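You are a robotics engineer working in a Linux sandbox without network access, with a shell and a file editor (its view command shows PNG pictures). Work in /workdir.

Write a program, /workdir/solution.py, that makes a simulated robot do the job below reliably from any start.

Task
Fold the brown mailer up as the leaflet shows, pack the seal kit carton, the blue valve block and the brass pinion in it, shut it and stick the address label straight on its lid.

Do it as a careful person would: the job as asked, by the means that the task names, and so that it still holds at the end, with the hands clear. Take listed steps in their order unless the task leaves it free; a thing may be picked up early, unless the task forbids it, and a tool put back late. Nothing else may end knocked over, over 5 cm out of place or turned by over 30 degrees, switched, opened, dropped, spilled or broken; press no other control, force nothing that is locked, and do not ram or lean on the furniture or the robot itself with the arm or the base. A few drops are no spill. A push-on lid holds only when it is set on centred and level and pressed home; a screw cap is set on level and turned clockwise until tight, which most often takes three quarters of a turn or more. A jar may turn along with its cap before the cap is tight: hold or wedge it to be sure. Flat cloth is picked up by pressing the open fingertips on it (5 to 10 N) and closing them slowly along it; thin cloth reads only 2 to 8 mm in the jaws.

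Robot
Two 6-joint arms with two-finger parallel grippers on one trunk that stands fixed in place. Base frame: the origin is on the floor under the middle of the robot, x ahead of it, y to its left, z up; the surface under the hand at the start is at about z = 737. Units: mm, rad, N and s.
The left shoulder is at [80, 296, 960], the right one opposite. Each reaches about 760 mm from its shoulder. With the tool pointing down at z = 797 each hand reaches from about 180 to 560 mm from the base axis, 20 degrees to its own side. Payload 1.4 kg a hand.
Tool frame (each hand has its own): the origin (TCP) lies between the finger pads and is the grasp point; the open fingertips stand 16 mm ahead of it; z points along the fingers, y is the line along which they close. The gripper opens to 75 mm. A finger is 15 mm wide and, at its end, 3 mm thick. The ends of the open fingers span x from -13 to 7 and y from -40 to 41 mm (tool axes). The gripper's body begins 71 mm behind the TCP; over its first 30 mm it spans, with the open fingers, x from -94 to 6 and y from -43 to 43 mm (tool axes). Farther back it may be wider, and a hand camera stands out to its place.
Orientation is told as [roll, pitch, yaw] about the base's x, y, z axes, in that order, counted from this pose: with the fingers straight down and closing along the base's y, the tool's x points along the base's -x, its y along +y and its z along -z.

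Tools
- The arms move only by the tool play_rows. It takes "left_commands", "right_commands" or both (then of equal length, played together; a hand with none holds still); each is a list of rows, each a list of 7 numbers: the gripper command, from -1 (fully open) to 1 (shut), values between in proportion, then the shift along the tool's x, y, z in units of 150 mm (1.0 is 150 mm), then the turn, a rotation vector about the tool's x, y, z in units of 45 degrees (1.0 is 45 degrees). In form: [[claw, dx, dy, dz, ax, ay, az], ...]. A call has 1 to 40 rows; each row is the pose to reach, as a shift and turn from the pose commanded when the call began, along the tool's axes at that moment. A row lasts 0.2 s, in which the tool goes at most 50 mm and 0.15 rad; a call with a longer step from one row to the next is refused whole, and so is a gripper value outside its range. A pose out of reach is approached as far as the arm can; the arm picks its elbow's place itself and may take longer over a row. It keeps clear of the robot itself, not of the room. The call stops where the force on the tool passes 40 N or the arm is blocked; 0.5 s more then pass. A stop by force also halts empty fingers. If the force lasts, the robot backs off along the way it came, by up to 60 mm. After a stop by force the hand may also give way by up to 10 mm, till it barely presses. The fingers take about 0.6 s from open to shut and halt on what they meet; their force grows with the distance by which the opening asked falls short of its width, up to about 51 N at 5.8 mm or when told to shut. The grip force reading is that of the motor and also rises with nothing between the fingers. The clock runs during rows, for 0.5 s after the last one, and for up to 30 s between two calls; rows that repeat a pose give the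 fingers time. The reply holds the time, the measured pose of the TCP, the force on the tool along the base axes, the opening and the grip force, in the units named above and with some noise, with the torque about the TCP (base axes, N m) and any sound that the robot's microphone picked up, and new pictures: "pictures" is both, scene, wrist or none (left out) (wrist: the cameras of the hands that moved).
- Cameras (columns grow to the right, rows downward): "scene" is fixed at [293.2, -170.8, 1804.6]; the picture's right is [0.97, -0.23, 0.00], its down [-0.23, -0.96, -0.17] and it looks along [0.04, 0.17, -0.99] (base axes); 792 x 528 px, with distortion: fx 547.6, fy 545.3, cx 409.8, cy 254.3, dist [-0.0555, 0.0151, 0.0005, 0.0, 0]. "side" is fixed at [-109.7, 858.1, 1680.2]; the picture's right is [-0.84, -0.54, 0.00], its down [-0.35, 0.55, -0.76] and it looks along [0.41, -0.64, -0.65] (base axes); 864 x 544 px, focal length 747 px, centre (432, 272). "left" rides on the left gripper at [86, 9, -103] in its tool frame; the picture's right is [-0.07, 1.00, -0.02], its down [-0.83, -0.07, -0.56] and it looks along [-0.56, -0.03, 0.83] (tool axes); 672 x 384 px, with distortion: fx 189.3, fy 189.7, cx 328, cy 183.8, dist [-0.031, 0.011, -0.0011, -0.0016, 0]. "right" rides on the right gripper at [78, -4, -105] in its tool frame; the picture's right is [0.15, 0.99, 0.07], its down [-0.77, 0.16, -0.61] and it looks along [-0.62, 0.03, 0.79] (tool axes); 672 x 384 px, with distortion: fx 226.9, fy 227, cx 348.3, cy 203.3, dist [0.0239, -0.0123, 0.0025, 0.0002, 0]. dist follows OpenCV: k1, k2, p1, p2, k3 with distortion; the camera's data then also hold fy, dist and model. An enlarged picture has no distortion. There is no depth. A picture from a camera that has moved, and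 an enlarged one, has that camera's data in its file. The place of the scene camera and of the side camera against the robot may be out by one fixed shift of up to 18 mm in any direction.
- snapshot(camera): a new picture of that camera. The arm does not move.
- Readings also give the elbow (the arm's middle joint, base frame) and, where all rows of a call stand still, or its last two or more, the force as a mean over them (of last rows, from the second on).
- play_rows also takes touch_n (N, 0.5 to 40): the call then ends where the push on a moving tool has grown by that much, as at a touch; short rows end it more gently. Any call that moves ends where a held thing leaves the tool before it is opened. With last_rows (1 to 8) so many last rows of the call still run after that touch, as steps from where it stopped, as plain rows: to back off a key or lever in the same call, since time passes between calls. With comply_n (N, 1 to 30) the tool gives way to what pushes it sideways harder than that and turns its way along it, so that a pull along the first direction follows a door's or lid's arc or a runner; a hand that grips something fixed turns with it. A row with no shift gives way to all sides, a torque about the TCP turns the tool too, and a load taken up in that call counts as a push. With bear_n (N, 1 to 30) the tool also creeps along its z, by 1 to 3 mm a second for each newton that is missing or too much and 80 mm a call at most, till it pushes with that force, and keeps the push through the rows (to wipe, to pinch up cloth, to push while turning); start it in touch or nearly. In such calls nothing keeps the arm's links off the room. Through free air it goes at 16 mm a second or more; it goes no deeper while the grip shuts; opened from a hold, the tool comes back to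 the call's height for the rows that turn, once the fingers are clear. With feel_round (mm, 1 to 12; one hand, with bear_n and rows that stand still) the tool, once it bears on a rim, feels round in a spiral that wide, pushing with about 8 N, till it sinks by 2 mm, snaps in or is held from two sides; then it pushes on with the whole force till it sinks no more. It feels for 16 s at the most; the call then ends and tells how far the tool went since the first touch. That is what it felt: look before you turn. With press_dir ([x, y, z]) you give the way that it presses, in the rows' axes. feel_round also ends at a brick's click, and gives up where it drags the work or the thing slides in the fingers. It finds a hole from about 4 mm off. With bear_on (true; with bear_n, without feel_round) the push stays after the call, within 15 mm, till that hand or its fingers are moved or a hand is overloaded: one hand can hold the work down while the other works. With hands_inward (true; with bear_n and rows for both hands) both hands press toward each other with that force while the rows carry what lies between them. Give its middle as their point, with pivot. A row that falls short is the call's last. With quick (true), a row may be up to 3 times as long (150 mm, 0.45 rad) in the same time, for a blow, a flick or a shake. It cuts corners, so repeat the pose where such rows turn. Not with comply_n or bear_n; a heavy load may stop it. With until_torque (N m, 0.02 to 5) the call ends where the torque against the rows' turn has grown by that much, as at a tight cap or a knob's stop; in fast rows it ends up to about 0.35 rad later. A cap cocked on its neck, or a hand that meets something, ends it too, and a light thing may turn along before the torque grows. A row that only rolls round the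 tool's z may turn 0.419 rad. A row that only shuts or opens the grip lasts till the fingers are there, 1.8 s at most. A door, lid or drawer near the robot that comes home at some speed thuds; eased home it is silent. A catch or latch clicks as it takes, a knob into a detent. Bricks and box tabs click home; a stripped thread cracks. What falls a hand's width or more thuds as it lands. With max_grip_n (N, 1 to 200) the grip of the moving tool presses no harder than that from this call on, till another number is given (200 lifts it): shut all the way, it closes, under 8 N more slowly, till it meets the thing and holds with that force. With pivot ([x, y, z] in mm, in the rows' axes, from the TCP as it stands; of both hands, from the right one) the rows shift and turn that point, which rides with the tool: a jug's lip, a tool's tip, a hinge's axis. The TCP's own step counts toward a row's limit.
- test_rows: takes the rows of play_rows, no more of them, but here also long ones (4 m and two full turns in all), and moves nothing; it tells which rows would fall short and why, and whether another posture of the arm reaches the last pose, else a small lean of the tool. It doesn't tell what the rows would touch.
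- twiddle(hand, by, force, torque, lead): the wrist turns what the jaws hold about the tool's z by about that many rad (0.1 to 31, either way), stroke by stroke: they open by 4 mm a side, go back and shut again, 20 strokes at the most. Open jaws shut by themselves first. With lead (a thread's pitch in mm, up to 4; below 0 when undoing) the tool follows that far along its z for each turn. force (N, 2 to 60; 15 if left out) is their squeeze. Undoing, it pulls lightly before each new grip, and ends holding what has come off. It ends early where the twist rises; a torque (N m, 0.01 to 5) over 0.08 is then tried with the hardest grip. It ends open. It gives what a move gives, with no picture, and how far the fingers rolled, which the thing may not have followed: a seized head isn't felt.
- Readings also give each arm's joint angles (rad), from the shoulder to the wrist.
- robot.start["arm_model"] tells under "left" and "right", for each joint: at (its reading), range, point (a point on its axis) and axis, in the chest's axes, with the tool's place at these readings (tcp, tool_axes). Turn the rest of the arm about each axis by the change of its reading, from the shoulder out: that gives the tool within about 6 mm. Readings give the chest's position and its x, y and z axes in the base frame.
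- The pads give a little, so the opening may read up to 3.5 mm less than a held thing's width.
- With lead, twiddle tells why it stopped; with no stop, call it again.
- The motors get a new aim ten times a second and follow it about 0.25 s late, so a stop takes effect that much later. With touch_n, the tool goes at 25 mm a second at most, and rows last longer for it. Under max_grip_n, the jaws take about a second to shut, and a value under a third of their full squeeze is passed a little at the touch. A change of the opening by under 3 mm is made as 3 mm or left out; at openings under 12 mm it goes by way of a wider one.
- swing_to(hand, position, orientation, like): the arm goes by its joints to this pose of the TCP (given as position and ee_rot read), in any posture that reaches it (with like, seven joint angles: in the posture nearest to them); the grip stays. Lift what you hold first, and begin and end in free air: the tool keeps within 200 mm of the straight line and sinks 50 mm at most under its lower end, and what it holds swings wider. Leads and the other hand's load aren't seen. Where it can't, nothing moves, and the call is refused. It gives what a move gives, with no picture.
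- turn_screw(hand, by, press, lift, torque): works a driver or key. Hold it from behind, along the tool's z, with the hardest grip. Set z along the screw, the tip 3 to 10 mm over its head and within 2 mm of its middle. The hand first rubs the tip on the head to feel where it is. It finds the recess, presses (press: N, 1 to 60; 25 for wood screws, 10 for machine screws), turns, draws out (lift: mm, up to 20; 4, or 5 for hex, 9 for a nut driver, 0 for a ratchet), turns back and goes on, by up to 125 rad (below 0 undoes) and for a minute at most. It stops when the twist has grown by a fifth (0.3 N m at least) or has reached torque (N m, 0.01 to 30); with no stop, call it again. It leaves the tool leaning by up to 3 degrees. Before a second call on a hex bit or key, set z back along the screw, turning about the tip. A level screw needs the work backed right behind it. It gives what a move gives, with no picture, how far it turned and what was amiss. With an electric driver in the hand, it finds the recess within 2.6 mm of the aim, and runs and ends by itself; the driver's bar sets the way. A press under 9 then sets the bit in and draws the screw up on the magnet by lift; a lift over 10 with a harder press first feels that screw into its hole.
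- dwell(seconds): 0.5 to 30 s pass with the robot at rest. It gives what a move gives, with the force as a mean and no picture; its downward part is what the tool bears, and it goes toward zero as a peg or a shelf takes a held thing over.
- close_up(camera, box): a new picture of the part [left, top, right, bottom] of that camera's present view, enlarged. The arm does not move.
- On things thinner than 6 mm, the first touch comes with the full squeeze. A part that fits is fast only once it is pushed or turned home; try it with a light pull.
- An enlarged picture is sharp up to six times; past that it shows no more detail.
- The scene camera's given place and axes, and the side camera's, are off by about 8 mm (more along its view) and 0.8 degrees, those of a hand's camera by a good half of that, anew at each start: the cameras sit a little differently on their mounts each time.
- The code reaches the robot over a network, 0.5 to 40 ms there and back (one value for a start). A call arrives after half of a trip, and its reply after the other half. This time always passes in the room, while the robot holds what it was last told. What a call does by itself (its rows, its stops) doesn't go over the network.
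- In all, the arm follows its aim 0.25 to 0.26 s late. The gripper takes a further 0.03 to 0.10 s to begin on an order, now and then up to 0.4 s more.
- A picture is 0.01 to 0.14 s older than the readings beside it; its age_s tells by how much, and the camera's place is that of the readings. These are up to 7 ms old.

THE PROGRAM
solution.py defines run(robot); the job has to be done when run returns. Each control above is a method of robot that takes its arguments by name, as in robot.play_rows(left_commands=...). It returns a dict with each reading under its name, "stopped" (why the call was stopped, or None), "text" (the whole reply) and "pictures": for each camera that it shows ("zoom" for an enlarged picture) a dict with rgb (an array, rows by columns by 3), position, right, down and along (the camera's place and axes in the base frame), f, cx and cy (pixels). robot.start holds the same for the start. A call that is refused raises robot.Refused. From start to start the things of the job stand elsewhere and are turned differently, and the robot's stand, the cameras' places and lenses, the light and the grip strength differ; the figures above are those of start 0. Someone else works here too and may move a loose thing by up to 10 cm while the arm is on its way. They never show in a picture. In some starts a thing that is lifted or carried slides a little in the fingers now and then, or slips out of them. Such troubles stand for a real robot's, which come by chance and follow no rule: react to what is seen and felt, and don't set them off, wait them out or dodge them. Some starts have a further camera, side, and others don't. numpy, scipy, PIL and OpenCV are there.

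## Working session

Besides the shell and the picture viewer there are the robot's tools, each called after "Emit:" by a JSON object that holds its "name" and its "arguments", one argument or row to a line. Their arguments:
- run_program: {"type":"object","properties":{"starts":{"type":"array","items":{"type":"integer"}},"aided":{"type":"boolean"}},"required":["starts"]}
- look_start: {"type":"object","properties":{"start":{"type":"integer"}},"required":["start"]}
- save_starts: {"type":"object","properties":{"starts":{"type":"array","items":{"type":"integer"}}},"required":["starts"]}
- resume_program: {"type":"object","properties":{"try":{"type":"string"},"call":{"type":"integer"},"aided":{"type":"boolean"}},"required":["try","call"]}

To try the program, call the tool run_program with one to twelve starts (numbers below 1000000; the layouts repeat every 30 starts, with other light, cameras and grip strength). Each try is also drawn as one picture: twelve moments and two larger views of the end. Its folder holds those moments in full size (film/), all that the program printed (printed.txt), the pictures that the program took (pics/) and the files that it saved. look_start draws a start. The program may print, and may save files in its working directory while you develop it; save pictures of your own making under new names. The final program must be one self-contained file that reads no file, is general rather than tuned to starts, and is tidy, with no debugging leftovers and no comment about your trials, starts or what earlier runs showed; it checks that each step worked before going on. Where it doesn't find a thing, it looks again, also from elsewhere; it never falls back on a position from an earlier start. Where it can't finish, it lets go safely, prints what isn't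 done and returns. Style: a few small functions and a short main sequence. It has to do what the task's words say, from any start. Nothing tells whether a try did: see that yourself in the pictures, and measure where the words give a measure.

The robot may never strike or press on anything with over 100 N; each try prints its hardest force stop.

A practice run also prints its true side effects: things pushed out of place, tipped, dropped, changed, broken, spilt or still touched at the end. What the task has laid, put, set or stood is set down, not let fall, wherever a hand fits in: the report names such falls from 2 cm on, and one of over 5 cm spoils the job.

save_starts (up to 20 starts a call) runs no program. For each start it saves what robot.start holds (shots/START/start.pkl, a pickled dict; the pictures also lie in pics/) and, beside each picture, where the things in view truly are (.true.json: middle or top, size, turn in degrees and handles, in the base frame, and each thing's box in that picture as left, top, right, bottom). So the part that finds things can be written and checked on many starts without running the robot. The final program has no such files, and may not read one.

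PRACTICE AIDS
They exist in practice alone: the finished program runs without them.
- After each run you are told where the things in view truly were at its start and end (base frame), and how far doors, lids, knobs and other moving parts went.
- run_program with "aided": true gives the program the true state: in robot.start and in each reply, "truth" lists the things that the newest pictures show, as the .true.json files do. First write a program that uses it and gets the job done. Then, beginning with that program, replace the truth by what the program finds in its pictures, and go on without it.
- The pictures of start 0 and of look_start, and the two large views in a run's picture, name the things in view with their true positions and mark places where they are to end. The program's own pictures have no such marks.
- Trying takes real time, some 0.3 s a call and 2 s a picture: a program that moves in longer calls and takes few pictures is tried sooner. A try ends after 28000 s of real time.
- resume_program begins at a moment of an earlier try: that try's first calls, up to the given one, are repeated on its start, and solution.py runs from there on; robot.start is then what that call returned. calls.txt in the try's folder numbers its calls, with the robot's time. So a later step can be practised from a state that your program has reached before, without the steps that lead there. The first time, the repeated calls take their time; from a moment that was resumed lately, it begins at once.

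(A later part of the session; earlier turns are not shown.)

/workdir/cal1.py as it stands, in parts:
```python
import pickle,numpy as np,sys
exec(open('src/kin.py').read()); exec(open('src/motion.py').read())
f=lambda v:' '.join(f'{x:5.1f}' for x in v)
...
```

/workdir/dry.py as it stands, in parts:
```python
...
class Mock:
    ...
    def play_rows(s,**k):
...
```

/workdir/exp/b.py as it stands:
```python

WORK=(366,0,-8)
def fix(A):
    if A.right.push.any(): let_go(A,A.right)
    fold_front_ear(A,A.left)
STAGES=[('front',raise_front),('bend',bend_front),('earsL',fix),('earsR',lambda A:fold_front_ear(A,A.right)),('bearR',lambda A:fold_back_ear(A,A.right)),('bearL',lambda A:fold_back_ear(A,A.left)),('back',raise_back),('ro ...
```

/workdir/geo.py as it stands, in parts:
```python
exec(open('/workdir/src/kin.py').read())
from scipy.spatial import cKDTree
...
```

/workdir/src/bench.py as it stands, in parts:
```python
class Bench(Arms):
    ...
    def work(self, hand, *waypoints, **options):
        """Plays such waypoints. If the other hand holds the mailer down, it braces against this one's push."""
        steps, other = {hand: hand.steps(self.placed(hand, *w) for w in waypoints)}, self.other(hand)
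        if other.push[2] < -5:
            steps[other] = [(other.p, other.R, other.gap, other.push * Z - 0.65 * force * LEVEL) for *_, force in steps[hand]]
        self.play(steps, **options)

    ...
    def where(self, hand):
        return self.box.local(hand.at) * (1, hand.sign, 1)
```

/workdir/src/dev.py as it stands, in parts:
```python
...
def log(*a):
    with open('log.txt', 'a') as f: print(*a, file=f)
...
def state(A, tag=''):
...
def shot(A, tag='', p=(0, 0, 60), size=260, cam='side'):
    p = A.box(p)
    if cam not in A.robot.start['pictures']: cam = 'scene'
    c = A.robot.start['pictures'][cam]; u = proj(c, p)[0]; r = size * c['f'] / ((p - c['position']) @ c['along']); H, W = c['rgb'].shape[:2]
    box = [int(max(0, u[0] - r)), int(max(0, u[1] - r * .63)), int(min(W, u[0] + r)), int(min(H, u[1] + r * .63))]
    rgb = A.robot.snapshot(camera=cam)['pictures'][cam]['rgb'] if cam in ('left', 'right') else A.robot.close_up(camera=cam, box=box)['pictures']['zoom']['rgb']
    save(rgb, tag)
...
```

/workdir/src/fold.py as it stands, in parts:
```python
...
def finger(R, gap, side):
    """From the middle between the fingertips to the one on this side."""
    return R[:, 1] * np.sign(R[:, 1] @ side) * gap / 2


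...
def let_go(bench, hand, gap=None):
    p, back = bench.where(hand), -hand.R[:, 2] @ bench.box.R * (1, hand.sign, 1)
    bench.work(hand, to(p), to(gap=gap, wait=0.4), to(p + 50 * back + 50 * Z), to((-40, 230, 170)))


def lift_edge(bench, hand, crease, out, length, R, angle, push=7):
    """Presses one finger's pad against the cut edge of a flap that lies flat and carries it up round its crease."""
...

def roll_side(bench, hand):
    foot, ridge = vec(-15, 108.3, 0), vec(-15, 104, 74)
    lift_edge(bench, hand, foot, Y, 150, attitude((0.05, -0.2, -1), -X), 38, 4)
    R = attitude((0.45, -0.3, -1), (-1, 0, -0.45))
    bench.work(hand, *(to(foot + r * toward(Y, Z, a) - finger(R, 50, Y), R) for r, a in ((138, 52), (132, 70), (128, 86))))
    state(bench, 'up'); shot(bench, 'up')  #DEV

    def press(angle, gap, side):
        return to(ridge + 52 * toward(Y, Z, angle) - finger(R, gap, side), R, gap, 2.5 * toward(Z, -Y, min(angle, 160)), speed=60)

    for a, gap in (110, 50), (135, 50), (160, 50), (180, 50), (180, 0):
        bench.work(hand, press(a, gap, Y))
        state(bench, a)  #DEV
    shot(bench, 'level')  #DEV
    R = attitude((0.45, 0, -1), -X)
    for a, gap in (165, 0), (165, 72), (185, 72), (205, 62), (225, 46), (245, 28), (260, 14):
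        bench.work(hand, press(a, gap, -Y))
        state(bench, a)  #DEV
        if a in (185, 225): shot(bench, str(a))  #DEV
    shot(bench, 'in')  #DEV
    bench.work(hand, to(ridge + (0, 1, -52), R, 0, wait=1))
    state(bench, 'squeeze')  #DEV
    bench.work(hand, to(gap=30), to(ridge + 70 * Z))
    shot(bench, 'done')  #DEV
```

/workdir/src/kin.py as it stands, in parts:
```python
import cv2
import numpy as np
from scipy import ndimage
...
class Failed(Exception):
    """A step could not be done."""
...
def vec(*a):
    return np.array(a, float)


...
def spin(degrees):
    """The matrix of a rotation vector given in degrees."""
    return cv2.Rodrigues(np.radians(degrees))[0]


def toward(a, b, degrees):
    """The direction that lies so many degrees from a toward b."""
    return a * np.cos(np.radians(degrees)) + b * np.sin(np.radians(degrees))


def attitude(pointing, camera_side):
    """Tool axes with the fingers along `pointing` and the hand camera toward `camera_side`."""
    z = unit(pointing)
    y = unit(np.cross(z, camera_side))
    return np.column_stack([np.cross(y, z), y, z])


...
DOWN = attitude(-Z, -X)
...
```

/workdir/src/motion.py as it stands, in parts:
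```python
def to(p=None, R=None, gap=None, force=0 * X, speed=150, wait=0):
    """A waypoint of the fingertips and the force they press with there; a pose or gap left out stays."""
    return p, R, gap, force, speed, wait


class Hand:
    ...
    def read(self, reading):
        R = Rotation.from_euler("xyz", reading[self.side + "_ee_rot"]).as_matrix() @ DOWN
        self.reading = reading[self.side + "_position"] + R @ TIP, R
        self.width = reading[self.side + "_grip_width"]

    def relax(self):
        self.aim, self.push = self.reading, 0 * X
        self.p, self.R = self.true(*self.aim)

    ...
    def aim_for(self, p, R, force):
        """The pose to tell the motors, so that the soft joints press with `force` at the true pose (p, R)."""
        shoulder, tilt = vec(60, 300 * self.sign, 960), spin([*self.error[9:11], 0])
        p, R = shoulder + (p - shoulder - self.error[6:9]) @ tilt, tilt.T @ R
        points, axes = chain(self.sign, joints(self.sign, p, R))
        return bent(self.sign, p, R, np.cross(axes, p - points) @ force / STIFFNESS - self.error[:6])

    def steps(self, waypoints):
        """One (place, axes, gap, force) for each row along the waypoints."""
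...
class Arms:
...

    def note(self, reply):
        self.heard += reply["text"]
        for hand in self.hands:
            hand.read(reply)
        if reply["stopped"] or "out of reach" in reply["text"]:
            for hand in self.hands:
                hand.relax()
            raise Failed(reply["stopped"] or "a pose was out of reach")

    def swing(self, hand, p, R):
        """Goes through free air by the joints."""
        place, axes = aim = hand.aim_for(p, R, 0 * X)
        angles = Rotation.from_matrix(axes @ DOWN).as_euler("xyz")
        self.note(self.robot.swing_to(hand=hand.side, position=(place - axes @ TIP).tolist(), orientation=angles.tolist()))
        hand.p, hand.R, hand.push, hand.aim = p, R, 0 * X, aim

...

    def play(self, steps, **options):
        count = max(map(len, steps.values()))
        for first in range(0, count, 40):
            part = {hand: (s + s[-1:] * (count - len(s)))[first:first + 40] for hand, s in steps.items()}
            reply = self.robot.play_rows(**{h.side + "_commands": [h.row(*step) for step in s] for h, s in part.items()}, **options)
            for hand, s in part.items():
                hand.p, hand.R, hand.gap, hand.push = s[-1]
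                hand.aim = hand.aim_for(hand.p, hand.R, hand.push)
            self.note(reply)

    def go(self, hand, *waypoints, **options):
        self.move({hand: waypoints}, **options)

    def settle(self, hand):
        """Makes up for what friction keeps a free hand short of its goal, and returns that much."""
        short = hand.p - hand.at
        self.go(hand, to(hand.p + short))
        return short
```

Emit:
{"name": "resume_program", "arguments": {
  "try": "038_start0",
  "call": 130,
  "aided": true
}}

```text
start 0: the program ran to its end; ended at 215 s after 22 calls; force stops 0; side effects: sp box right back ear is still touched; sp box left inner is still touched; picture: runs/039_start0/film.png
truly, at the start (base frame, mm): brown mailer middle [382.0, 15.0, 739.0], turned -96.0 degrees; seal kit carton middle [328.0, 345.0, 746.0], turned 45.0 degrees; brown mailer inside top [386.0, 15.0, 740.0], turned -96.0 degrees; blue valve block middle [481.0, 296.0, 745.0], turned -13.0 degrees; brass pinion middle [250.0, 260.0, 745.0], turned 61.0 degrees; address label middle [371.0, -345.0, 812.0], turned -84.0 degrees; label feeder middle [406.0, -342.0, 775.0], turned -84.0 degrees; brown mailer left front ear middle [297.0, 161.0, 739.0], turned to -0.0 degrees (shut 90.0, open 0.0); brown mailer left inner wall middle [408.0, 238.0, 739.0], turned to 0.0 degrees (shut 90.0, open 0.0); brown mailer left wall top middle [403.0, 199.0, 739.0], turned to 0.0 degrees (shut 90.0, open 0.0); brown mailer left outer wall middle [399.0, 160.0, 739.0], turned to 0.0 degrees (shut 90.0, open 0.0); brown mailer right inner wall middle [357.0, -207.0, 739.0], turned to 0.0 degrees (shut 90.0, open 0.0); brown mailer right wall top middle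 [362.0, -168.0, 739.0], turned to 0.0 degrees (shut 90.0, open 0.0); brown mailer front wall middle [280.0, 27.0, 739.0], turned to 0.0 degrees (shut 90.0, open 0.0); brown mailer left back ear middle [499.0, 138.0, 739.0], turned to 0.0 degrees (shut 90.0, open 0.0); brown mailer right outer wall middle [366.0, -129.0, 739.0], turned to -0.0 degrees (shut 90.0, open 0.0)
truly, at the end (base frame, mm): brown mailer middle [374.0, -4.0, 739.0], turned -95.0 degrees; seal kit carton middle [328.0, 345.0, 746.0], turned 45.0 degrees; brown mailer inside top [378.0, -4.0, 740.0], turned -95.0 degrees; blue valve block middle [481.0, 296.0, 745.0], turned -13.0 degrees; brass pinion middle [250.0, 260.0, 745.0], turned 61.0 degrees; address label middle [371.0, -345.0, 812.0], turned -84.0 degrees; brown mailer left front ear middle [343.0, 105.0, 777.0], turned to 89.7 degrees (shut 90.0, open 0.0); brown mailer left outer wall middle [384.0, 104.0, 775.0], turned to 89.9 degrees (shut 90.0, open 0.0); brown mailer left inner wall middle [383.0, 97.0, 778.0], turned to 109.0 degrees (shut 90.0, open 0.0); brown mailer right back ear middle [403.0, -112.0, 776.0], turned to 89.9 degrees (shut 90.0, open 0.0); brown mailer left wall top middle [383.0, 101.0, 813.0], turned to 69.3 degrees (shut 90.0, open 0.0); brown mailer right front ear middle [324.0, -105.0, 777.0], turned to 89.6 degrees (shut 90.0, open 0.0); brown mailer left back ear middle [422.0, 98.0, 776.0], turned to 89.6 degrees (shut 90.0, open 0.0); brown mailer right outer wall middle [361.0, -148.0, 739.0], turned to 0.0 degrees (shut 90.0, open 0.0); brown mailer right wall top middle [357.0, -188.0, 739.0], turned to 0.0 degrees (shut 90.0, open 0.0); brown mailer right lid wing middle [437.0, -135.0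, 877.0], turned to 0.5 degrees (shut 90.0, open 0.0)
truly, parts that move: brown mailer left front ear turns from 90 (shut) to 0 (open) degrees: -0 at the start, -0 to 107.1 on the way, 89.7 at the end; brown mailer left inner wall turns from 90 (shut) to 0 (open) degrees: 0 at the start, 0 to 109 on the way, 109 at the end; brown mailer left wall top turns from 90 (shut) to 0 (open) degrees: 0 at the start, 0 to 81.9 on the way, 69.3 at the end; brown mailer left outer wall turns from 90 (shut) to 0 (open) degrees: 0 at the start, 0 to 90.6 on the way, 89.9 at the end; brown mailer right inner wall turns from 90 (shut) to 0 (open) degrees: 0 at the start, 0 to 0 on the way, -0 at the end; brown mailer right wall top turns from 90 (shut) to 0 (open) degrees: 0 at the start, 0 to 0 on the way, 0 at the end; brown mailer front wall turns from 90 (shut) to 0 (open) degrees: 0 at the start, 0 to 84 on the way, 83.1 at the end; brown mailer left back ear turns from 90 (shut) to 0 (open) degrees: 0 at the start, 0 to 95.6 on the way, 89.6 at the end
```

```bash
cd /workdir && ./last 1 3 520
```

```text
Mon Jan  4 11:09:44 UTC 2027
== runs/039_start0
== rollL call 130
[edge] 198 l=(-17,233,5 e 2,1,-3 w50 F-0.1,-4.0,-4.5 N7) r=(27,-104,41 e 1,-4,0 w2 F0.2,2.0,-5.3 N6) box=378,2,739,-7,0 BW=86 FW=82 LBE=87 LFE=88 RBE=87 RFE=90
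[lift] 200 l=(-24,198,92 e 9,4,5 w50 F0.9,-2.4,1.5 N6) box=376,-1,739,-6,0 LIW=13 LOW=22 LWT=14 RBE=89
[up] 202 l=(-18,98,133 e 1,-5,0 w50 F0.3,-0.9,-0.9 N3) r=(27,-108,41 e 0,0,1 w2 F-0.3,-0.2,-5.4 N7) box=374,-2,739,-5,0 LIW=8 LOW=72 LWT=11
[110] 203 l=(-19,57,131 e 1,5,-2 w50 F0.2,-1.8,-1.5 N3) r=(27,-106,41 e 1,-1,1 w2 F-0.2,1.2,-5.5 N7) LFE=90 LOW=90
[135] 204 l=(-18,44,120 e 1,-0,-3 w50 F0.6,-2.2,-3.8 N3) LIW=14 LWT=28
[160] 205 l=(-18,30,101 e 0,1,-3 w50 F0.8,-1.2,-4.4 N3) LIW=21 LWT=50
[180] 206 l=(-18,26,84 e 0,2,-4 w50 F0.6,-1.1,-4.3 N6) LBE=90 LFE=93 LWT=71
[180] 207 l=(-17,43,74 e 2,9,-0 w0 F-0.1,0.9,-1.1 N6) LFE=89 LOW=86 LWT=79
[165] 208 l=(-18,51,85 e 3,3,3 w0 F-0.6,0.5,-0.5 N3) LBE=88 LIW=16 LOW=80 LWT=77
[165] 209 l=(-18,82,84 e 3,7,3 w73 F-0.3,0.2,-0.6 N3) LWT=79
[185] 210 l=(-17,77,74 e 2,11,-4 w73 F1.2,0.5,-4.7 N6) LFE=98 LIW=21 LOW=84
[205] 211 l=(-15,74,61 e -0,14,-9 w62 F2.4,0.6,-7.9 N8) FW=84 LBE=96 LFE=107 LIW=43 LOW=91 LWT=64
[225] 212 l=(-17,83,37 e 2,7,-0 w46 F0.6,0.3,-2.8 N3) LBE=89 LFE=89 LIW=67 LOW=88 LWT=73
[245] 213 l=(-16,90,30 e 1,6,-3 w28 F0.5,0.1,-4.3 N3) LIW=77 LWT=82
EXC Failed('stopped in row 1 (left hand): the held thing left the tool; the commanded pose is now the measured one') ['<lambda>:706', 'roll_side:605', 'work:433', 'play:194', 'note:173']
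[exc] 215 l=(-20,97,22 e 0,0,0 w14 F0.0,0.0,0.0 N1) r=(28,-108,42 e 0,0,0 w2 F0.0,0.0,0.0 N0) box=374,-4,739,-5,0 LIW=109 LOW=90 LWT=69
```

View /workdir/pics/m.png

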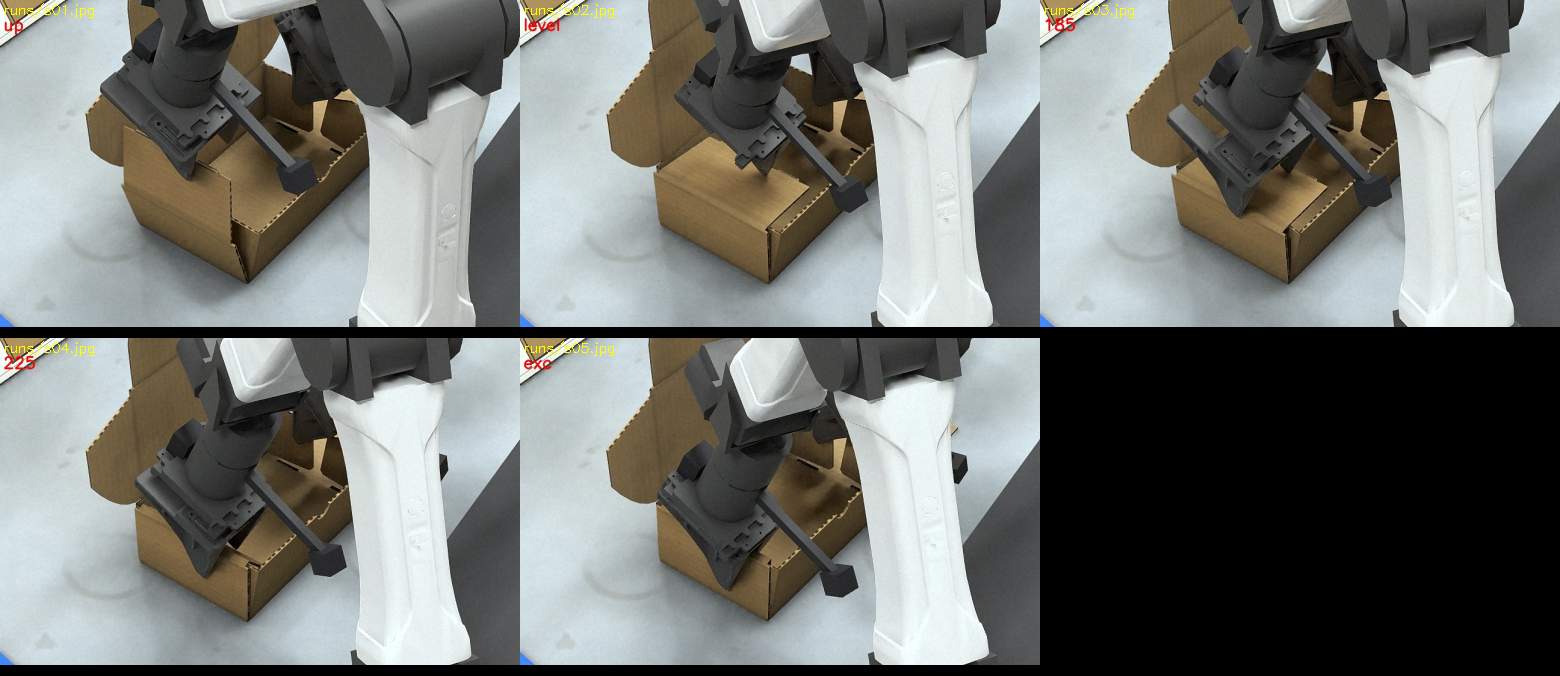

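```bash
cd /workdir && python3 - <<'E'
s=open('src/motion.py').read()
a=s.index('    def note(self'); b=s.index('    def swing(')
s=s[:a]+'''    def note(self, reply):
        """Takes the readings from a reply. A thing that leaves the fingers shows in their width, so that stop is let pass."""
        self.heard += reply["text"]
        trouble = reply["stopped"] or "out of reach" in reply["text"] and "a pose was out of reach"
        for hand in self.hands:
            hand.read(reply)
            if trouble:
                hand.relax()
        if trouble and "left the tool" not in trouble:
            raise Failed(trouble)

'''+s[b:]
a=s.index('    def play(self'); b=s.index('    def go(')
s=s[:a]+'''    def play(self, steps, **options):
        count = min(max(map(len, steps.values())), 40)
        part = {hand: steps.get(hand) or hand.steps([to()]) for hand in self.hands}
        part = {hand: (s + s[-1:] * count)[:count] for hand, s in part.items()}
        reply = self.robot.play_rows(**{h.side + "_commands": [h.row(*step) for step in s] for h, s in part.items()}, **options)
        for hand, s in part.items():
            hand.p, hand.R, hand.gap, hand.push = s[-1]
            hand.aim = hand.aim_for(hand.p, hand.R, hand.push)
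        self.note(reply)
        rest = {hand: s[count:] for hand, s in steps.items()}
        if reply["stopped"]:
            log('stop', reply["stopped"][:60])  #DEV
            row = int(re.search(r"row (\\d+)", reply["stopped"])[1])
            rest = {hand: hand.steps([to(*s[row - 1])]) + steps.get(hand, [])[row:] for hand, s in part.items()}
        if any(rest.values()):
            self.play(rest, **options)

'''+s[b:]
open('src/motion.py','w').write(s)
s=open('src/kin.py').read()
s=s.replace("import cv2\n","import re\n\nimport cv2\n",1)
open('src/kin.py','w').write(s)
s=open('src/fold.py').read()
b=s.index('    def press(angle')
s=s[:b]+'''    def press(angle, radius, gap, side):
        return to(ridge + radius * toward(Y, Z, angle) - finger(R, gap, side), R, gap, 2.5 * toward(Z, -Y, min(angle, 180)), speed=60)

    for a, r, gap in (110, 48, 50), (135, 46, 50), (160, 46, 50), (175, 46, 50), (175, 48, 0):
        bench.work(hand, press(a, r, gap, Y))
        state(bench, a)  #DEV
    R = attitude((0.45, 0, -1), -X)
    for a, r, gap in (130, 48, 0), (130, 48, 72), (160, 52, 72), (185, 56, 72), (205, 56, 60), (225, 54, 46), (245, 52, 28), (260, 52, 14):
        bench.work(hand, press(a, r, gap, -Y))
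        state(bench, a)  #DEV
    bench.work(hand, to(ridge + (0, 1, -52), R, 0, wait=1))
    state(bench, 'squeeze')  #DEV
    bench.work(hand, to(gap=30), to(ridge + (-30, 0, 70)))
    shot(bench, 'done')  #DEV
'''
open('src/fold.py','w').write(s)
E
./mk exp/b.py from=038_start0:rollL; python3 dry.py 0 378 2 -7
```

```text
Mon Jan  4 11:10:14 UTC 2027
resume 038_start0 call 130
!! left J4 raise_front:524>hold_down:493=2
dry: t 175 calls 110
```

Emit:
{"name": "resume_program", "arguments": {
  "try": "038_start0",
  "call": 130,
  "aided": true
}}

```text
start 0: the program ran to its end; ended at 220 s after 23 calls; force stops 0; side effects: sp box right back ear is still touched; picture: runs/040_start0/film.png
truly, at the start (base frame, mm): brown mailer middle [382.0, 15.0, 739.0], turned -96.0 degrees; seal kit carton middle [328.0, 345.0, 746.0], turned 45.0 degrees; brown mailer inside top [386.0, 15.0, 740.0], turned -96.0 degrees; blue valve block middle [481.0, 296.0, 745.0], turned -13.0 degrees; brass pinion middle [250.0, 260.0, 745.0], turned 61.0 degrees; address label middle [371.0, -345.0, 812.0], turned -84.0 degrees; label feeder middle [406.0, -342.0, 775.0], turned -84.0 degrees; brown mailer left front ear middle [297.0, 161.0, 739.0], turned to -0.0 degrees (shut 90.0, open 0.0); brown mailer left inner wall middle [408.0, 238.0, 739.0], turned to 0.0 degrees (shut 90.0, open 0.0); brown mailer left wall top middle [403.0, 199.0, 739.0], turned to 0.0 degrees (shut 90.0, open 0.0); brown mailer left outer wall middle [399.0, 160.0, 739.0], turned to 0.0 degrees (shut 90.0, open 0.0); brown mailer right inner wall middle [357.0, -207.0, 739.0], turned to 0.0 degrees (shut 90.0, open 0.0); brown mailer right wall top middle [362.0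, -168.0, 739.0], turned to 0.0 degrees (shut 90.0, open 0.0); brown mailer front wall middle [280.0, 27.0, 739.0], turned to 0.0 degrees (shut 90.0, open 0.0); brown mailer left back ear middle [499.0, 138.0, 739.0], turned to 0.0 degrees (shut 90.0, open 0.0); brown mailer right outer wall middle [366.0, -129.0, 739.0], turned to -0.0 degrees (shut 90.0, open 0.0)
truly, at the end (base frame, mm): brown mailer middle [377.0, 0.0, 739.0], turned -97.0 degrees; seal kit carton middle [328.0, 345.0, 746.0], turned 45.0 degrees; brown mailer inside top [381.0, -1.0, 740.0], turned -97.0 degrees; blue valve block middle [481.0, 296.0, 745.0], turned -13.0 degrees; brass pinion middle [250.0, 260.0, 745.0], turned 61.0 degrees; address label middle [371.0, -345.0, 812.0], turned -84.0 degrees; brown mailer right back ear middle [403.0, -110.0, 776.0], turned to 87.9 degrees (shut 90.0, open 0.0); brown mailer right front ear middle [323.0, -99.0, 778.0], turned to 89.6 degrees (shut 90.0, open 0.0); brown mailer right outer wall middle [359.0, -144.0, 739.0], turned to 0.1 degrees (shut 90.0, open 0.0); brown mailer right wall top middle [355.0, -184.0, 739.0], turned to 0.0 degrees (shut 90.0, open 0.0); brown mailer left inner wall middle [392.0, 120.0, 817.0], turned to 62.3 degrees (shut 90.0, open 0.0); brown mailer right lid wing middle [437.0, -133.0, 877.0], turned to 0.5 degrees (shut 90.0, open 0.0); brown mailer left front ear middle [349.0, 110.0, 778.0], turned to 88.7 degrees (shut 90.0, open 0.0); brown mailer left wall top middle [396.0, 153.0, 799.0], turned to 43.0 degrees (shut 90.0, open 0.0); brown mailer back wall middle [446.0, -9.0, 775.0], turned to 86.2 degrees (shut 90.0, open 0.0); brown mailer right inner wall middle [350.0, -223.0, 739.0], turned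 to -0.0 degrees (shut 90.0, open 0.0)
truly, parts that move: brown mailer left front ear turns from 90 (shut) to 0 (open) degrees: -0 at the start, -0 to 108.5 on the way, 88.7 at the end; brown mailer left inner wall turns from 90 (shut) to 0 (open) degrees: 0 at the start, 0 to 110.8 on the way, 62.3 at the end; brown mailer left wall top turns from 90 (shut) to 0 (open) degrees: 0 at the start, 0 to 80.1 on the way, 43 at the end; brown mailer left outer wall turns from 90 (shut) to 0 (open) degrees: 0 at the start, 0 to 90.9 on the way, 90 at the end; brown mailer right inner wall turns from 90 (shut) to 0 (open) degrees: 0 at the start, 0 to 0 on the way, -0 at the end; brown mailer right wall top turns from 90 (shut) to 0 (open) degrees: 0 at the start, 0 to 0 on the way, 0 at the end; brown mailer front wall turns from 90 (shut) to 0 (open) degrees: 0 at the start, 0 to 84.1 on the way, 83.6 at the end; brown mailer left back ear turns from 90 (shut) to 0 (open) degrees: 0 at the start, 0 to 102.2 on the way, 89.6 at the end
```

```bash
cd /workdir && ./last 1 1 800
```

```text
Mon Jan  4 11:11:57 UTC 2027
== runs/040_start0
== rollL call 130
[edge] 198 l=(-17,233,5 e 2,1,-3 w50 F-0.1,-4.0,-4.6 N6) r=(27,-104,41 e 1,-4,0 w2 F0.3,2.0,-5.4 N5) box=378,2,739,-7,0 BW=86 FW=82 LBE=87 LFE=88 RBE=87 RFE=90
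[lift] 200 l=(-25,198,92 e 10,4,5 w50 F0.9,-2.7,1.4 N8) box=376,0,739,-6,0 LIW=12 LOW=23 LWT=13 RBE=89
[up] 202 l=(-16,97,134 e -2,-4,-0 w50 F-0.1,-0.8,-0.5 N3) r=(27,-107,41 e 0,-0,1 w2 F-0.1,-0.2,-5.4 N6) LIW=7 LOW=75 LWT=8
[110] 203 l=(-18,59,129 e 1,4,-3 w50 F0.5,-2.1,-2.2 N4) r=(27,-105,41 e 1,-2,1 w2 F-0.0,1.1,-5.5 N5) LFE=90 LIW=10 LOW=90 LWT=12
[135] 204 l=(-18,48,117 e 0,-1,-5 w50 F0.9,-2.7,-4.7 N6) r=(28,-107,41 e 0,-1,1 w2 F-0.6,0.6,-5.0 N2) LIW=14 LWT=28
[160] 205 l=(-18,35,99 e -0,1,-3 w50 F0.6,-1.1,-4.2 N6) LIW=20 LWT=51
[175] 206 l=(-17,33,88 e -1,1,-4 w50 F0.3,-0.6,-4.3 N3) LFE=92 LWT=68
[175] 207 l=(-17,51,77 e 2,5,1 w0 F-0.3,0.9,-1.0 N4) LBE=89 LFE=90 LOW=84 LWT=79
[130] 208 l=(-18,65,105 e 3,8,5 w0 F-0.6,0.2,1.6 N2) LFE=88 LIW=12 LOW=78 LWT=62
[130] 209 l=(-16,97,110 e 1,12,1 w72 F-0.0,0.0,-0.4 N3) LOW=76 LWT=64
[160] 210 l=(-17,87,91 e 2,4,1 w72 F-0.2,0.4,-1.5 N4) LIW=14 LOW=78 LWT=76
[185] 211 l=(-16,78,73 e 1,6,-4 w72 F0.9,1.1,-4.8 N7) LFE=102 LIW=19 LOW=85 LWT=80
[205] 212 l=(-15,76,61 e -0,8,-11 w60 F2.2,0.6,-9.2 N8) FW=84 LBE=102 LFE=108 LIW=48 LOW=91 LWT=60
[225] 213 l=(-19,87,34 e 4,1,1 w46 F0.2,0.5,-2.2 N3) LBE=89 LFE=89 LIW=73 LOW=88 LWT=71
[245] 214 l=(-18,92,27 e 3,4,-1 w28 F0.6,0.6,-3.5 N4) LIW=80 LWT=80
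stop stopped in row 1 (left hand): the held thing left the tool; 
[260] 216 l=(-19,100,21 e 4,2,1 w14 F0.5,0.5,-2.6 N3) box=376,-2,739,-6,0 LIW=108 LOW=90 LWT=69
[squeeze] 218 l=(-18,100,22 e 3,5,0 w8 F0.8,0.6,-0.6 N3) LIW=111
[rollL done] 220 l=(-47,103,141 e 2,1,3 w30 F-0.0,0.2,1.3 N2) box=377,0,739,-7,0 LIW=62 LWT=43
== end call 153
[end done] 220 
```

```bash
cd /workdir && python3 - <<'E'
s=open('src/fold.py').read()
b=s.index('def roll_side')
s=s[:b]+'''def roll_side(bench, hand):
    """The outer finger brings the flap up and over the ears; then it backs the wall while the inner one rolls it in."""
    def leaning(tilt):
        return spin(-tilt * X) @ attitude((0.45, 0, -1), -X)

    def astride(inner, outer):
        (y, z), (wide, rise) = np.add(inner, outer) / 2, np.subtract(outer, inner)
        return to((-15, y, z), leaning(np.degrees(np.arctan2(-rise, wide))), np.hypot(wide, rise), -2.5 * Z, 60)

    foot, ridge, R = vec(-15, 108.3, 0), vec(-15, 104, 74), leaning(17)
    lift_edge(bench, hand, foot, Y, 150, attitude((0.05, -0.2, -1), -X), 38, 4)
    bench.work(hand, *(to(foot + r * toward(Y, Z, a) - finger(R, 50, Y), R) for r, a in ((138, 52), (132, 70), (128, 86))),
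               *(to(ridge + 46 * toward(Y, Z, a) - finger(R, gap, Y), R, gap, 2.5 * toward(Z, -Y, a), 60)
                 for a, gap in ((110, 50), (135, 50), (160, 50), (175, 50), (175, 0))))
    state(bench, 'level')  #DEV
    for tips in ((75, 103), (76, 103)), ((75, 105), (149, 96)), ((72, 102), (135, 62)), ((58, 94), (108, 62)), ((52, 74), (108, 58)), ((56, 52), (108, 48)), ((68, 38), (110, 38)), ((84, 32), (110, 32)):
        bench.work(hand, astride(*tips))
        state(bench, tips)  #DEV
    bench.work(hand, to((-15, 105, 30), gap=0, wait=1), max_grip_n=5)
    state(bench, 'squeeze')  #DEV
    bench.work(hand, to((-15, 105, 22), force=-8 * Z, speed=30))
    state(bench, 'down')  #DEV
    bench.work(hand, to((-15, 105, 15), force=-14 * Z, speed=30))
    state(bench, 'down')  #DEV
    bench.work(hand, to(bench.where(hand)), to(gap=30), to(ridge + (-30, 0, 70)), max_grip_n=200)
    shot(bench, 'done')  #DEV
'''
open('src/fold.py','w').write(s)
E
./mk exp/b.py from=038_start0:rollL; python3 dry.py 0 378 2 -7
```

```text
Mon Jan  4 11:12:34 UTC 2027
resume 038_start0 call 130
!! left J4 raise_front:524>hold_down:493=2
dry: t 176 calls 106
```

Emit:
{"name": "resume_program", "arguments": {
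  "try": "038_start0",
  "call": 130,
  "aided": true
}}

```text
start 0: the program ran to its end; ended at 221 s after 18 calls; force stops 0; side effects: sp box right back ear is still touched; picture: runs/041_start0/film.png
truly, at the start (base frame, mm): brown mailer middle [382.0, 15.0, 739.0], turned -96.0 degrees; seal kit carton middle [328.0, 345.0, 746.0], turned 45.0 degrees; brown mailer inside top [386.0, 15.0, 740.0], turned -96.0 degrees; blue valve block middle [481.0, 296.0, 745.0], turned -13.0 degrees; brass pinion middle [250.0, 260.0, 745.0], turned 61.0 degrees; address label middle [371.0, -345.0, 812.0], turned -84.0 degrees; label feeder middle [406.0, -342.0, 775.0], turned -84.0 degrees; brown mailer left front ear middle [297.0, 161.0, 739.0], turned to -0.0 degrees (shut 90.0, open 0.0); brown mailer left inner wall middle [408.0, 238.0, 739.0], turned to 0.0 degrees (shut 90.0, open 0.0); brown mailer left wall top middle [403.0, 199.0, 739.0], turned to 0.0 degrees (shut 90.0, open 0.0); brown mailer left outer wall middle [399.0, 160.0, 739.0], turned to 0.0 degrees (shut 90.0, open 0.0); brown mailer right inner wall middle [357.0, -207.0, 739.0], turned to 0.0 degrees (shut 90.0, open 0.0); brown mailer right wall top middle [362.0, -168.0, 739.0], turned to 0.0 degrees (shut 90.0, open 0.0); brown mailer front wall middle [280.0, 27.0, 739.0], turned to 0.0 degrees (shut 90.0, open 0.0); brown mailer left back ear middle [499.0, 138.0, 739.0], turned to 0.0 degrees (shut 90.0, open 0.0); brown mailer right outer wall middle [366.0, -129.0, 739.0], turned to -0.0 degrees (shut 90.0, open 0.0)
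truly, at the end (base frame, mm): brown mailer middle [376.0, 0.0, 739.0], turned -97.0 degrees; seal kit carton middle [328.0, 345.0, 746.0], turned 45.0 degrees; brown mailer inside top [380.0, -1.0, 740.0], turned -97.0 degrees; blue valve block middle [481.0, 296.0, 745.0], turned -13.0 degrees; brass pinion middle [250.0, 260.0, 745.0], turned 61.0 degrees; address label middle [371.0, -345.0, 812.0], turned -84.0 degrees; brown mailer right back ear middle [402.0, -110.0, 776.0], turned to 88.1 degrees (shut 90.0, open 0.0); brown mailer right front ear middle [323.0, -100.0, 778.0], turned to 89.6 degrees (shut 90.0, open 0.0); brown mailer right outer wall middle [359.0, -144.0, 739.0], turned to 0.3 degrees (shut 90.0, open 0.0); brown mailer left inner wall middle [390.0, 121.0, 819.0], turned to 60.0 degrees (shut 90.0, open 0.0); brown mailer right wall top middle [355.0, -184.0, 739.0], turned to 0.0 degrees (shut 90.0, open 0.0); brown mailer right lid wing middle [435.0, -133.0, 877.0], turned to 0.5 degrees (shut 90.0, open 0.0); brown mailer left front ear middle [347.0, 109.0, 778.0], turned to 88.5 degrees (shut 90.0, open 0.0); brown mailer left wall top middle [394.0, 153.0, 799.0], turned to 42.5 degrees (shut 90.0, open 0.0); brown mailer back wall middle [444.0, -8.0, 776.0], turned to 86.6 degrees (shut 90.0, open 0.0); brown mailer right inner wall middle [350.0, -223.0, 739.0], turned to -0.0 degrees (shut 90.0, open 0.0)
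truly, parts that move: brown mailer left front ear turns from 90 (shut) to 0 (open) degrees: -0 at the start, -0 to 94.3 on the way, 88.5 at the end; brown mailer left inner wall turns from 90 (shut) to 0 (open) degrees: 0 at the start, 0 to 110.3 on the way, 60 at the end; brown mailer left wall top turns from 90 (shut) to 0 (open) degrees: 0 at the start, 0 to 78.2 on the way, 42.5 at the end; brown mailer left outer wall turns from 90 (shut) to 0 (open) degrees: 0 at the start, 0 to 90.3 on the way, 90 at the end; brown mailer right inner wall turns from 90 (shut) to 0 (open) degrees: 0 at the start, 0 to 0 on the way, -0 at the end; brown mailer right wall top turns from 90 (shut) to 0 (open) degrees: 0 at the start, 0 to 0 on the way, 0 at the end; brown mailer front wall turns from 90 (shut) to 0 (open) degrees: 0 at the start, 0 to 82.8 on the way, 82.8 at the end; brown mailer left back ear turns from 90 (shut) to 0 (open) degrees: 0 at the start, 0 to 90 on the way, 89.6 at the end
```

```bash
cd /workdir && ./last 1 1 800
```

```text
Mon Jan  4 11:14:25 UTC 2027
== runs/041_start0
== rollL call 130
[edge] 198 l=(-17,233,5 e 2,1,-3 w50 F-0.1,-4.0,-4.5 N7) r=(27,-104,41 e 1,-4,0 w2 F0.2,2.0,-5.3 N6) box=378,2,739,-7,0 BW=86 FW=82 LBE=87 LFE=88 RBE=87 RFE=90
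[lift] 200 l=(-24,197,92 e 9,4,5 w50 F0.8,-2.4,1.6 N3) box=376,-1,739,-6,0 LIW=14 LOW=22 LWT=14 RBE=89
[level] 204 l=(-15,55,76 e 0,3,2 w0 F-0.5,0.7,-0.6 N5) r=(27,-107,41 e 0,-0,1 w2 F0.0,0.1,-5.6 N5) LBE=89 LFE=91 LIW=21 LOW=85 LWT=78
[((75, 103), (76, 103))] 205 l=(-16,77,100 e 1,-2,3 w0 F-1.0,0.4,-0.4 N4) LBE=87 LFE=88 LIW=16 LOW=70 LWT=68
[((75, 105), (149, 96))] 207 l=(-19,112,96 e 4,0,5 w75 F-0.6,0.3,-0.1 N4) LOW=72
[((72, 102), (135, 62))] 208 l=(-19,107,78 e 4,-3,4 w75 F0.6,-1.1,-2.4 N5)
[((58, 94), (108, 62))] 209 l=(-20,87,72 e 5,-4,6 w60 F-0.1,-0.2,-1.2 N2) LBE=89 LOW=82 LWT=70
[((52, 74), (108, 58))] 210 l=(-19,80,64 e 4,-0,2 w60 F0.1,0.3,-2.2 N6) LFE=91 LIW=21 LOW=88 LWT=78
[((56, 52), (108, 48))] 211 l=(-18,80,53 e 3,2,-3 w52 F0.6,0.5,-4.5 N3) LFE=94 LIW=45 LOW=90 LWT=75
[((68, 38), (110, 38))] 212 l=(-17,86,40 e 2,3,-2 w42 F0.2,1.1,-3.3 N4) LFE=89 LIW=66 LOW=88
[((84, 32), (110, 32))] 213 l=(-16,93,34 e 1,4,-2 w26 F0.7,0.5,-4.2 N4) LIW=84
[squeeze] 215 l=(-14,97,32 e -1,8,-2 w15 F0.4,1.0,-0.9 N2) LIW=97
[down] 216 l=(-14,99,27 e -1,6,-5 w13 F0.9,0.8,-11.3 N13) LIW=104 LOW=90 LWT=71
[down] 218 l=(-20,102,17 e 5,3,-2 w9 F0.6,0.7,-16.9 N16) LIW=110
[rollL done] 221 l=(-45,107,141 e 0,-3,3 w30 F-0.6,0.3,2.0 N3) LIW=60 LWT=42
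== end call 148
[end done] 221 
```

```bash
cd /workdir && python3 - <<'E'
s=open('src/fold.py').read()
b=s.index('    for tips in ((75, 103)')
s=s[:b]+'''    tips = [((75, 103), (76, 103)), ((78, 105), (152, 96)), ((75, 102), (138, 62)), ((58, 94), (106, 62)),
            ((52, 74), (106, 58)), ((56, 52), (108, 48)), ((68, 38), (110, 38)), ((84, 32), (110, 32))]
    bench.work(hand, *(astride(*pair) for pair in tips))
'''
open('src/fold.py','w').write(s)
s=open('exp/b.py').read()
s=s.replace("('end',","('lock',lock),('end',").replace("STAGES=","""def lock(A):
    h=A.left; R=attitude((.8,0,-1),-X)
    A.work(h,to((25,100,30),R,22)); state(A,'lean')
    A.work(h,to((25,105,26),R,12)); state(A,'12')
    for z,f in (18,3),(14,8),(14,15),(14,22):
        A.work(h,to((25,105,z),force=-f*Z,speed=30)); state(A,f)
    shot(A,'press',(0,100,50),130)
    A.work(h,to(gap=0,force=-22*Z,wait=1)); state(A,'sq')
    A.work(h,to(A.where(h)),to(gap=30),to((0,105,150))); shot(A,'done',(0,100,50),130)
STAGES=""")
open('exp/b.py','w').write(s)
E
./mk exp/b.py from=038_start0:rollL; python3 dry.py 0 378 2 -7
```

```text
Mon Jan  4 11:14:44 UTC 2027
resume 038_start0 call 130
!! left J4 raise_front:524>hold_down:493=2
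!! left BODY lock:716=21 lock:718=21
dry: t 176 calls 104
```

Emit:
{"name": "resume_program", "arguments": {
  "try": "038_start0",
  "call": 130,
  "aided": true
}}

```text
start 0: the program ran to its end; ended at 221 s after 17 calls; force stops 0; side effects: sp box right back ear is still touched; picture: runs/042_start0/film.png
truly, at the start (base frame, mm): brown mailer middle [382.0, 15.0, 739.0], turned -96.0 degrees; seal kit carton middle [328.0, 345.0, 746.0], turned 45.0 degrees; brown mailer inside top [386.0, 15.0, 740.0], turned -96.0 degrees; blue valve block middle [481.0, 296.0, 745.0], turned -13.0 degrees; brass pinion middle [250.0, 260.0, 745.0], turned 61.0 degrees; address label middle [371.0, -345.0, 812.0], turned -84.0 degrees; label feeder middle [406.0, -342.0, 775.0], turned -84.0 degrees; brown mailer left front ear middle [297.0, 161.0, 739.0], turned to -0.0 degrees (shut 90.0, open 0.0); brown mailer left inner wall middle [408.0, 238.0, 739.0], turned to 0.0 degrees (shut 90.0, open 0.0); brown mailer left wall top middle [403.0, 199.0, 739.0], turned to 0.0 degrees (shut 90.0, open 0.0); brown mailer left outer wall middle [399.0, 160.0, 739.0], turned to 0.0 degrees (shut 90.0, open 0.0); brown mailer right inner wall middle [357.0, -207.0, 739.0], turned to 0.0 degrees (shut 90.0, open 0.0); brown mailer right wall top middle [362.0, -168.0, 739.0], turned to 0.0 degrees (shut 90.0, open 0.0); brown mailer front wall middle [280.0, 27.0, 739.0], turned to 0.0 degrees (shut 90.0, open 0.0); brown mailer left back ear middle [499.0, 138.0, 739.0], turned to 0.0 degrees (shut 90.0, open 0.0); brown mailer right outer wall middle [366.0, -129.0, 739.0], turned to -0.0 degrees (shut 90.0, open 0.0)
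truly, at the end (base frame, mm): brown mailer middle [383.0, 2.0, 739.0], turned -101.0 degrees; seal kit carton middle [328.0, 345.0, 746.0], turned 45.0 degrees; brown mailer inside top [387.0, 1.0, 740.0], turned -101.0 degrees; blue valve block middle [481.0, 296.0, 745.0], turned -13.0 degrees; brass pinion middle [250.0, 260.0, 745.0], turned 61.0 degrees; address label middle [371.0, -345.0, 812.0], turned -84.0 degrees; brown mailer right back ear middle [402.0, -111.0, 776.0], turned to 84.5 degrees (shut 90.0, open 0.0); brown mailer right front ear middle [327.0, -95.0, 775.0], turned to 89.6 degrees (shut 90.0, open 0.0); brown mailer right outer wall middle [357.0, -141.0, 739.0], turned to 0.2 degrees (shut 90.0, open 0.0); brown mailer left wall top middle [402.0, 105.0, 812.0], turned to 84.8 degrees (shut 90.0, open 0.0); brown mailer right wall top middle [349.0, -180.0, 739.0], turned to 0.0 degrees (shut 90.0, open 0.0); brown mailer right lid wing middle [434.0, -134.0, 877.0], turned to 0.5 degrees (shut 90.0, open 0.0); brown mailer left lid wing middle [480.0, 110.0, 877.0], turned to 0.0 degrees (shut 90.0, open 0.0); brown mailer back wall middle [451.0, -11.0, 775.0], turned to 86.6 degrees (shut 90.0, open 0.0); brown mailer left front ear middle [365.0, 112.0, 775.0], turned to 89.6 degrees (shut 90.0, open 0.0); brown mailer right inner wall middle [342.0, -219.0, 739.0], turned to -0.0 degrees (shut 90.0, open 0.0)
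truly, parts that move: brown mailer left front ear turns from 90 (shut) to 0 (open) degrees: -0 at the start, -0 to 90.4 on the way, 89.6 at the end; brown mailer left inner wall turns from 90 (shut) to 0 (open) degrees: 0 at the start, 0 to 110.2 on the way, 95.9 at the end; brown mailer left wall top turns from 90 (shut) to 0 (open) degrees: 0 at the start, 0 to 84.8 on the way, 84.8 at the end; brown mailer left outer wall turns from 90 (shut) to 0 (open) degrees: 0 at the start, 0 to 90 on the way, 89.8 at the end; brown mailer right inner wall turns from 90 (shut) to 0 (open) degrees: 0 at the start, 0 to 0 on the way, -0 at the end; brown mailer right wall top turns from 90 (shut) to 0 (open) degrees: 0 at the start, 0 to 0 on the way, 0 at the end; brown mailer front wall turns from 90 (shut) to 0 (open) degrees: 0 at the start, 0 to 82 on the way, 82 at the end; brown mailer left back ear turns from 90 (shut) to 0 (open) degrees: 0 at the start, 0 to 89.6 on the way, 89.6 at the end
```

```bash
cd /workdir && ./last 1 2 700
```

```text
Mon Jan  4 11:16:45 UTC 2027
== runs/042_start0
== rollL call 130
[edge] 198 l=(-17,232,5 e 2,1,-3 w50 F0.1,-4.0,-4.7 N6) r=(27,-104,41 e 1,-4,1 w2 F0.1,2.0,-5.2 N8) box=378,1,739,-7,0 BW=86 FW=82 LBE=87 LFE=88 RBE=88 RFE=90
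[lift] 200 l=(-24,197,92 e 9,5,5 w50 F0.8,-2.3,1.6 N4) r=(27,-106,41 e 1,-2,1 w2 F0.0,2.1,-5.4 N6) box=376,-2,739,-6,0 LIW=13 LOW=23 LWT=14
[level] 204 l=(-15,55,77 e -0,3,1 w0 F-0.5,0.6,-0.9 N4) r=(27,-107,41 e 0,-0,1 w2 F0.1,0.2,-5.7 N5) LBE=89 LFE=90 LIW=20 LOW=85 LWT=78
[rollL done] 209 l=(-15,92,37 e 0,5,-5 w26 F0.8,0.6,-5.4 N4) LIW=84 LOW=89 LWT=74
== lock call 136
[lean] 210 l=(19,101,28 e 6,-1,2 w22 F2.5,0.2,-2.2 N2) box=384,1,739,-10,0 LIW=94 RBE=85
stop stopped in row 1 (left hand): the held thing left the tool; 
[12] 213 l=(21,106,26 e 4,-1,-0 w11 F1.8,-0.3,-2.7 N3) r=(28,-106,41 e 0,2,1 w2 F-0.1,-0.0,-5.5 N6) LIW=110 LWT=70
[3] 214 l=(22,107,18 e 3,-2,-0 w11 F1.6,-0.3,-5.4 N6)
[8] 214 l=(21,106,18 e 4,-1,-4 w11 F3.4,-0.2,-14.3 N14) LIW=107 LWT=73
[15] 215 l=(19,108,16 e 6,-3,-2 w11 F2.7,-0.1,-21.0 N21) LIW=102 LWT=79
[22] 216 l=(14,112,9 e 11,-7,5 w11 F0.8,0.2,-25.2 N24) LIW=97 LWT=83 heard: click, click
[sq] 218 
[lock done] 221 l=(-1,108,149 e 1,-3,1 w30 F-0.1,0.2,0.4 N3) r=(27,-105,40 e 2,1,1 w2 F0.5,-0.1,-6.0 N6) LWT=85
== end call 147
[end done] 221 
```

View /workdir/pics/m.png

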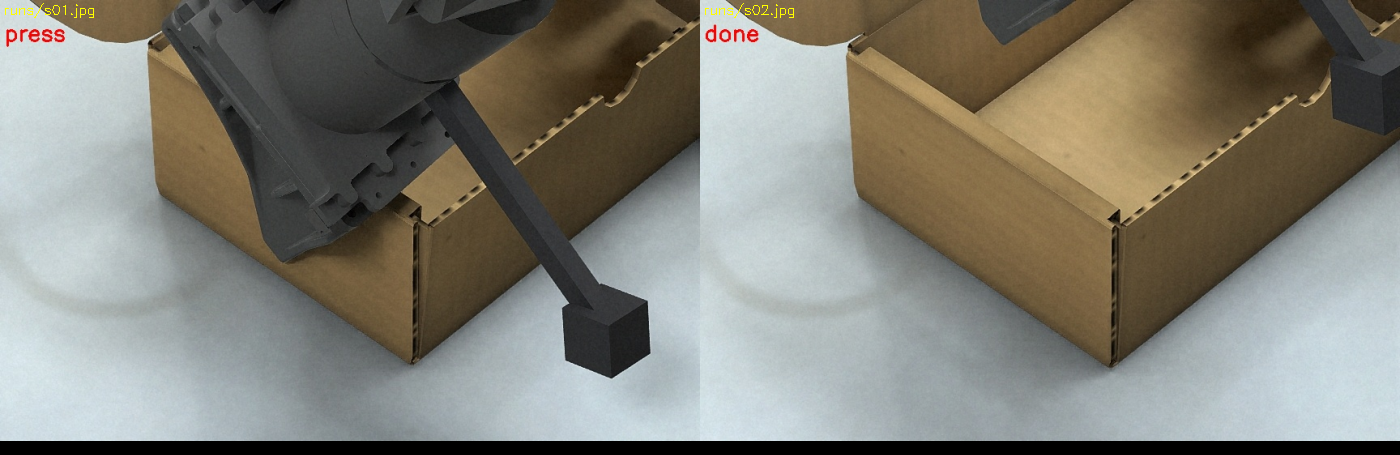

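```bash
cd /workdir
python3 - <<'E'
s=open('src/fold.py').read()
b=s.index('def roll_side')
s=s[:b]+'''def leaning(ahead, inward):
    """Tool axes with the camera toward the robot and the fingers pointing down, ahead and inward by these degrees."""
    return spin(-inward * X) @ spin(-ahead * Y) @ DOWN


def roll_side(bench, hand):
    """The outer finger brings the flap up and over the ears; then it backs the wall while the inner one rolls it in."""
    def astride(inner, outer):
        (y, z), (wide, rise) = np.add(inner, outer) / 2, np.subtract(outer, inner)
        return to((15, y, z), leaning(37, np.degrees(np.arctan2(-rise, wide))), np.hypot(wide, rise), -2.5 * Z, 60)

    foot, ridge, R = vec(-5, 108.3, 0), vec(5, 104, 74), leaning(30, 17)
    lift_edge(bench, hand, foot - 10 * X, Y, 150, leaning(3, 11), 38, 4)
    bench.work(hand, *(to(foot + r * toward(Y, Z, a) - finger(R, 50, Y), R) for r, a in ((138, 52), (132, 70), (128, 86))),
               *(to(ridge + 46 * toward(Y, Z, a) - finger(R, gap, Y), R, gap, 2.5 * toward(Z, -Y, a), 60)
                 for a, gap in ((110, 50), (135, 50), (160, 50), (175, 50), (175, 0))))
    state(bench, 'level')  #DEV
    tips = [((75, 103), (76, 103)), ((78, 105), (152, 96)), ((75, 102), (138, 62)), ((58, 94), (106, 62)),
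            ((52, 74), (106, 58)), ((56, 52), (108, 48)), ((68, 38), (110, 38)), ((84, 30), (110, 30)), ((99, 22), (111, 22))]
    bench.work(hand, *(astride(*pair) for pair in tips))
    state(bench, 'in')  #DEV
    bench.heard = ""
    for force in 15, 24, 30, 34:
        bench.work(hand, to((15 + force / 4, 104, 13 + force / 3), leaning(38 + force / 3, 0), force=-force * Z, speed=30))
        state(bench, force)  #DEV
        if bench.heard.count("click") > 1:
            break
    bench.work(hand, to((15, 104, 20), leaning(38, 0)))


def hold_side(bench, hand):
    bench.work(hand, to(gap=0, wait=0.4), to(force=-8 * Z))
'''
open('src/fold.py','w').write(s)
s=open('exp/b.py').read()
a=s.index('def lock'); b=s.index('STAGES=')
s=s[:a]+'''def rollR(A):
    hold_side(A,A.left); let_go(A,A.right,30); roll_side(A,A.right); let_go(A,A.right,30); let_go(A,A.left,30); shot(A,'done')
'''+s[b:].replace("('lock',lock)","('rollR',rollR)")
open('exp/b.py','w').write(s)
E
./mk exp/b.py from=038_start0:rollL; python3 dry.py 0 378 2 -7
```

```text
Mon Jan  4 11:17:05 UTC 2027
resume 038_start0 call 130
!! left J4 raise_front:524>hold_down:493=2
!! left BODY roll_side:623=0 roll_side:627=0
!! right BODY rollR:726>roll_side:623=0 rollR:726>roll_side:627=0
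dry: t 204 calls 115
```

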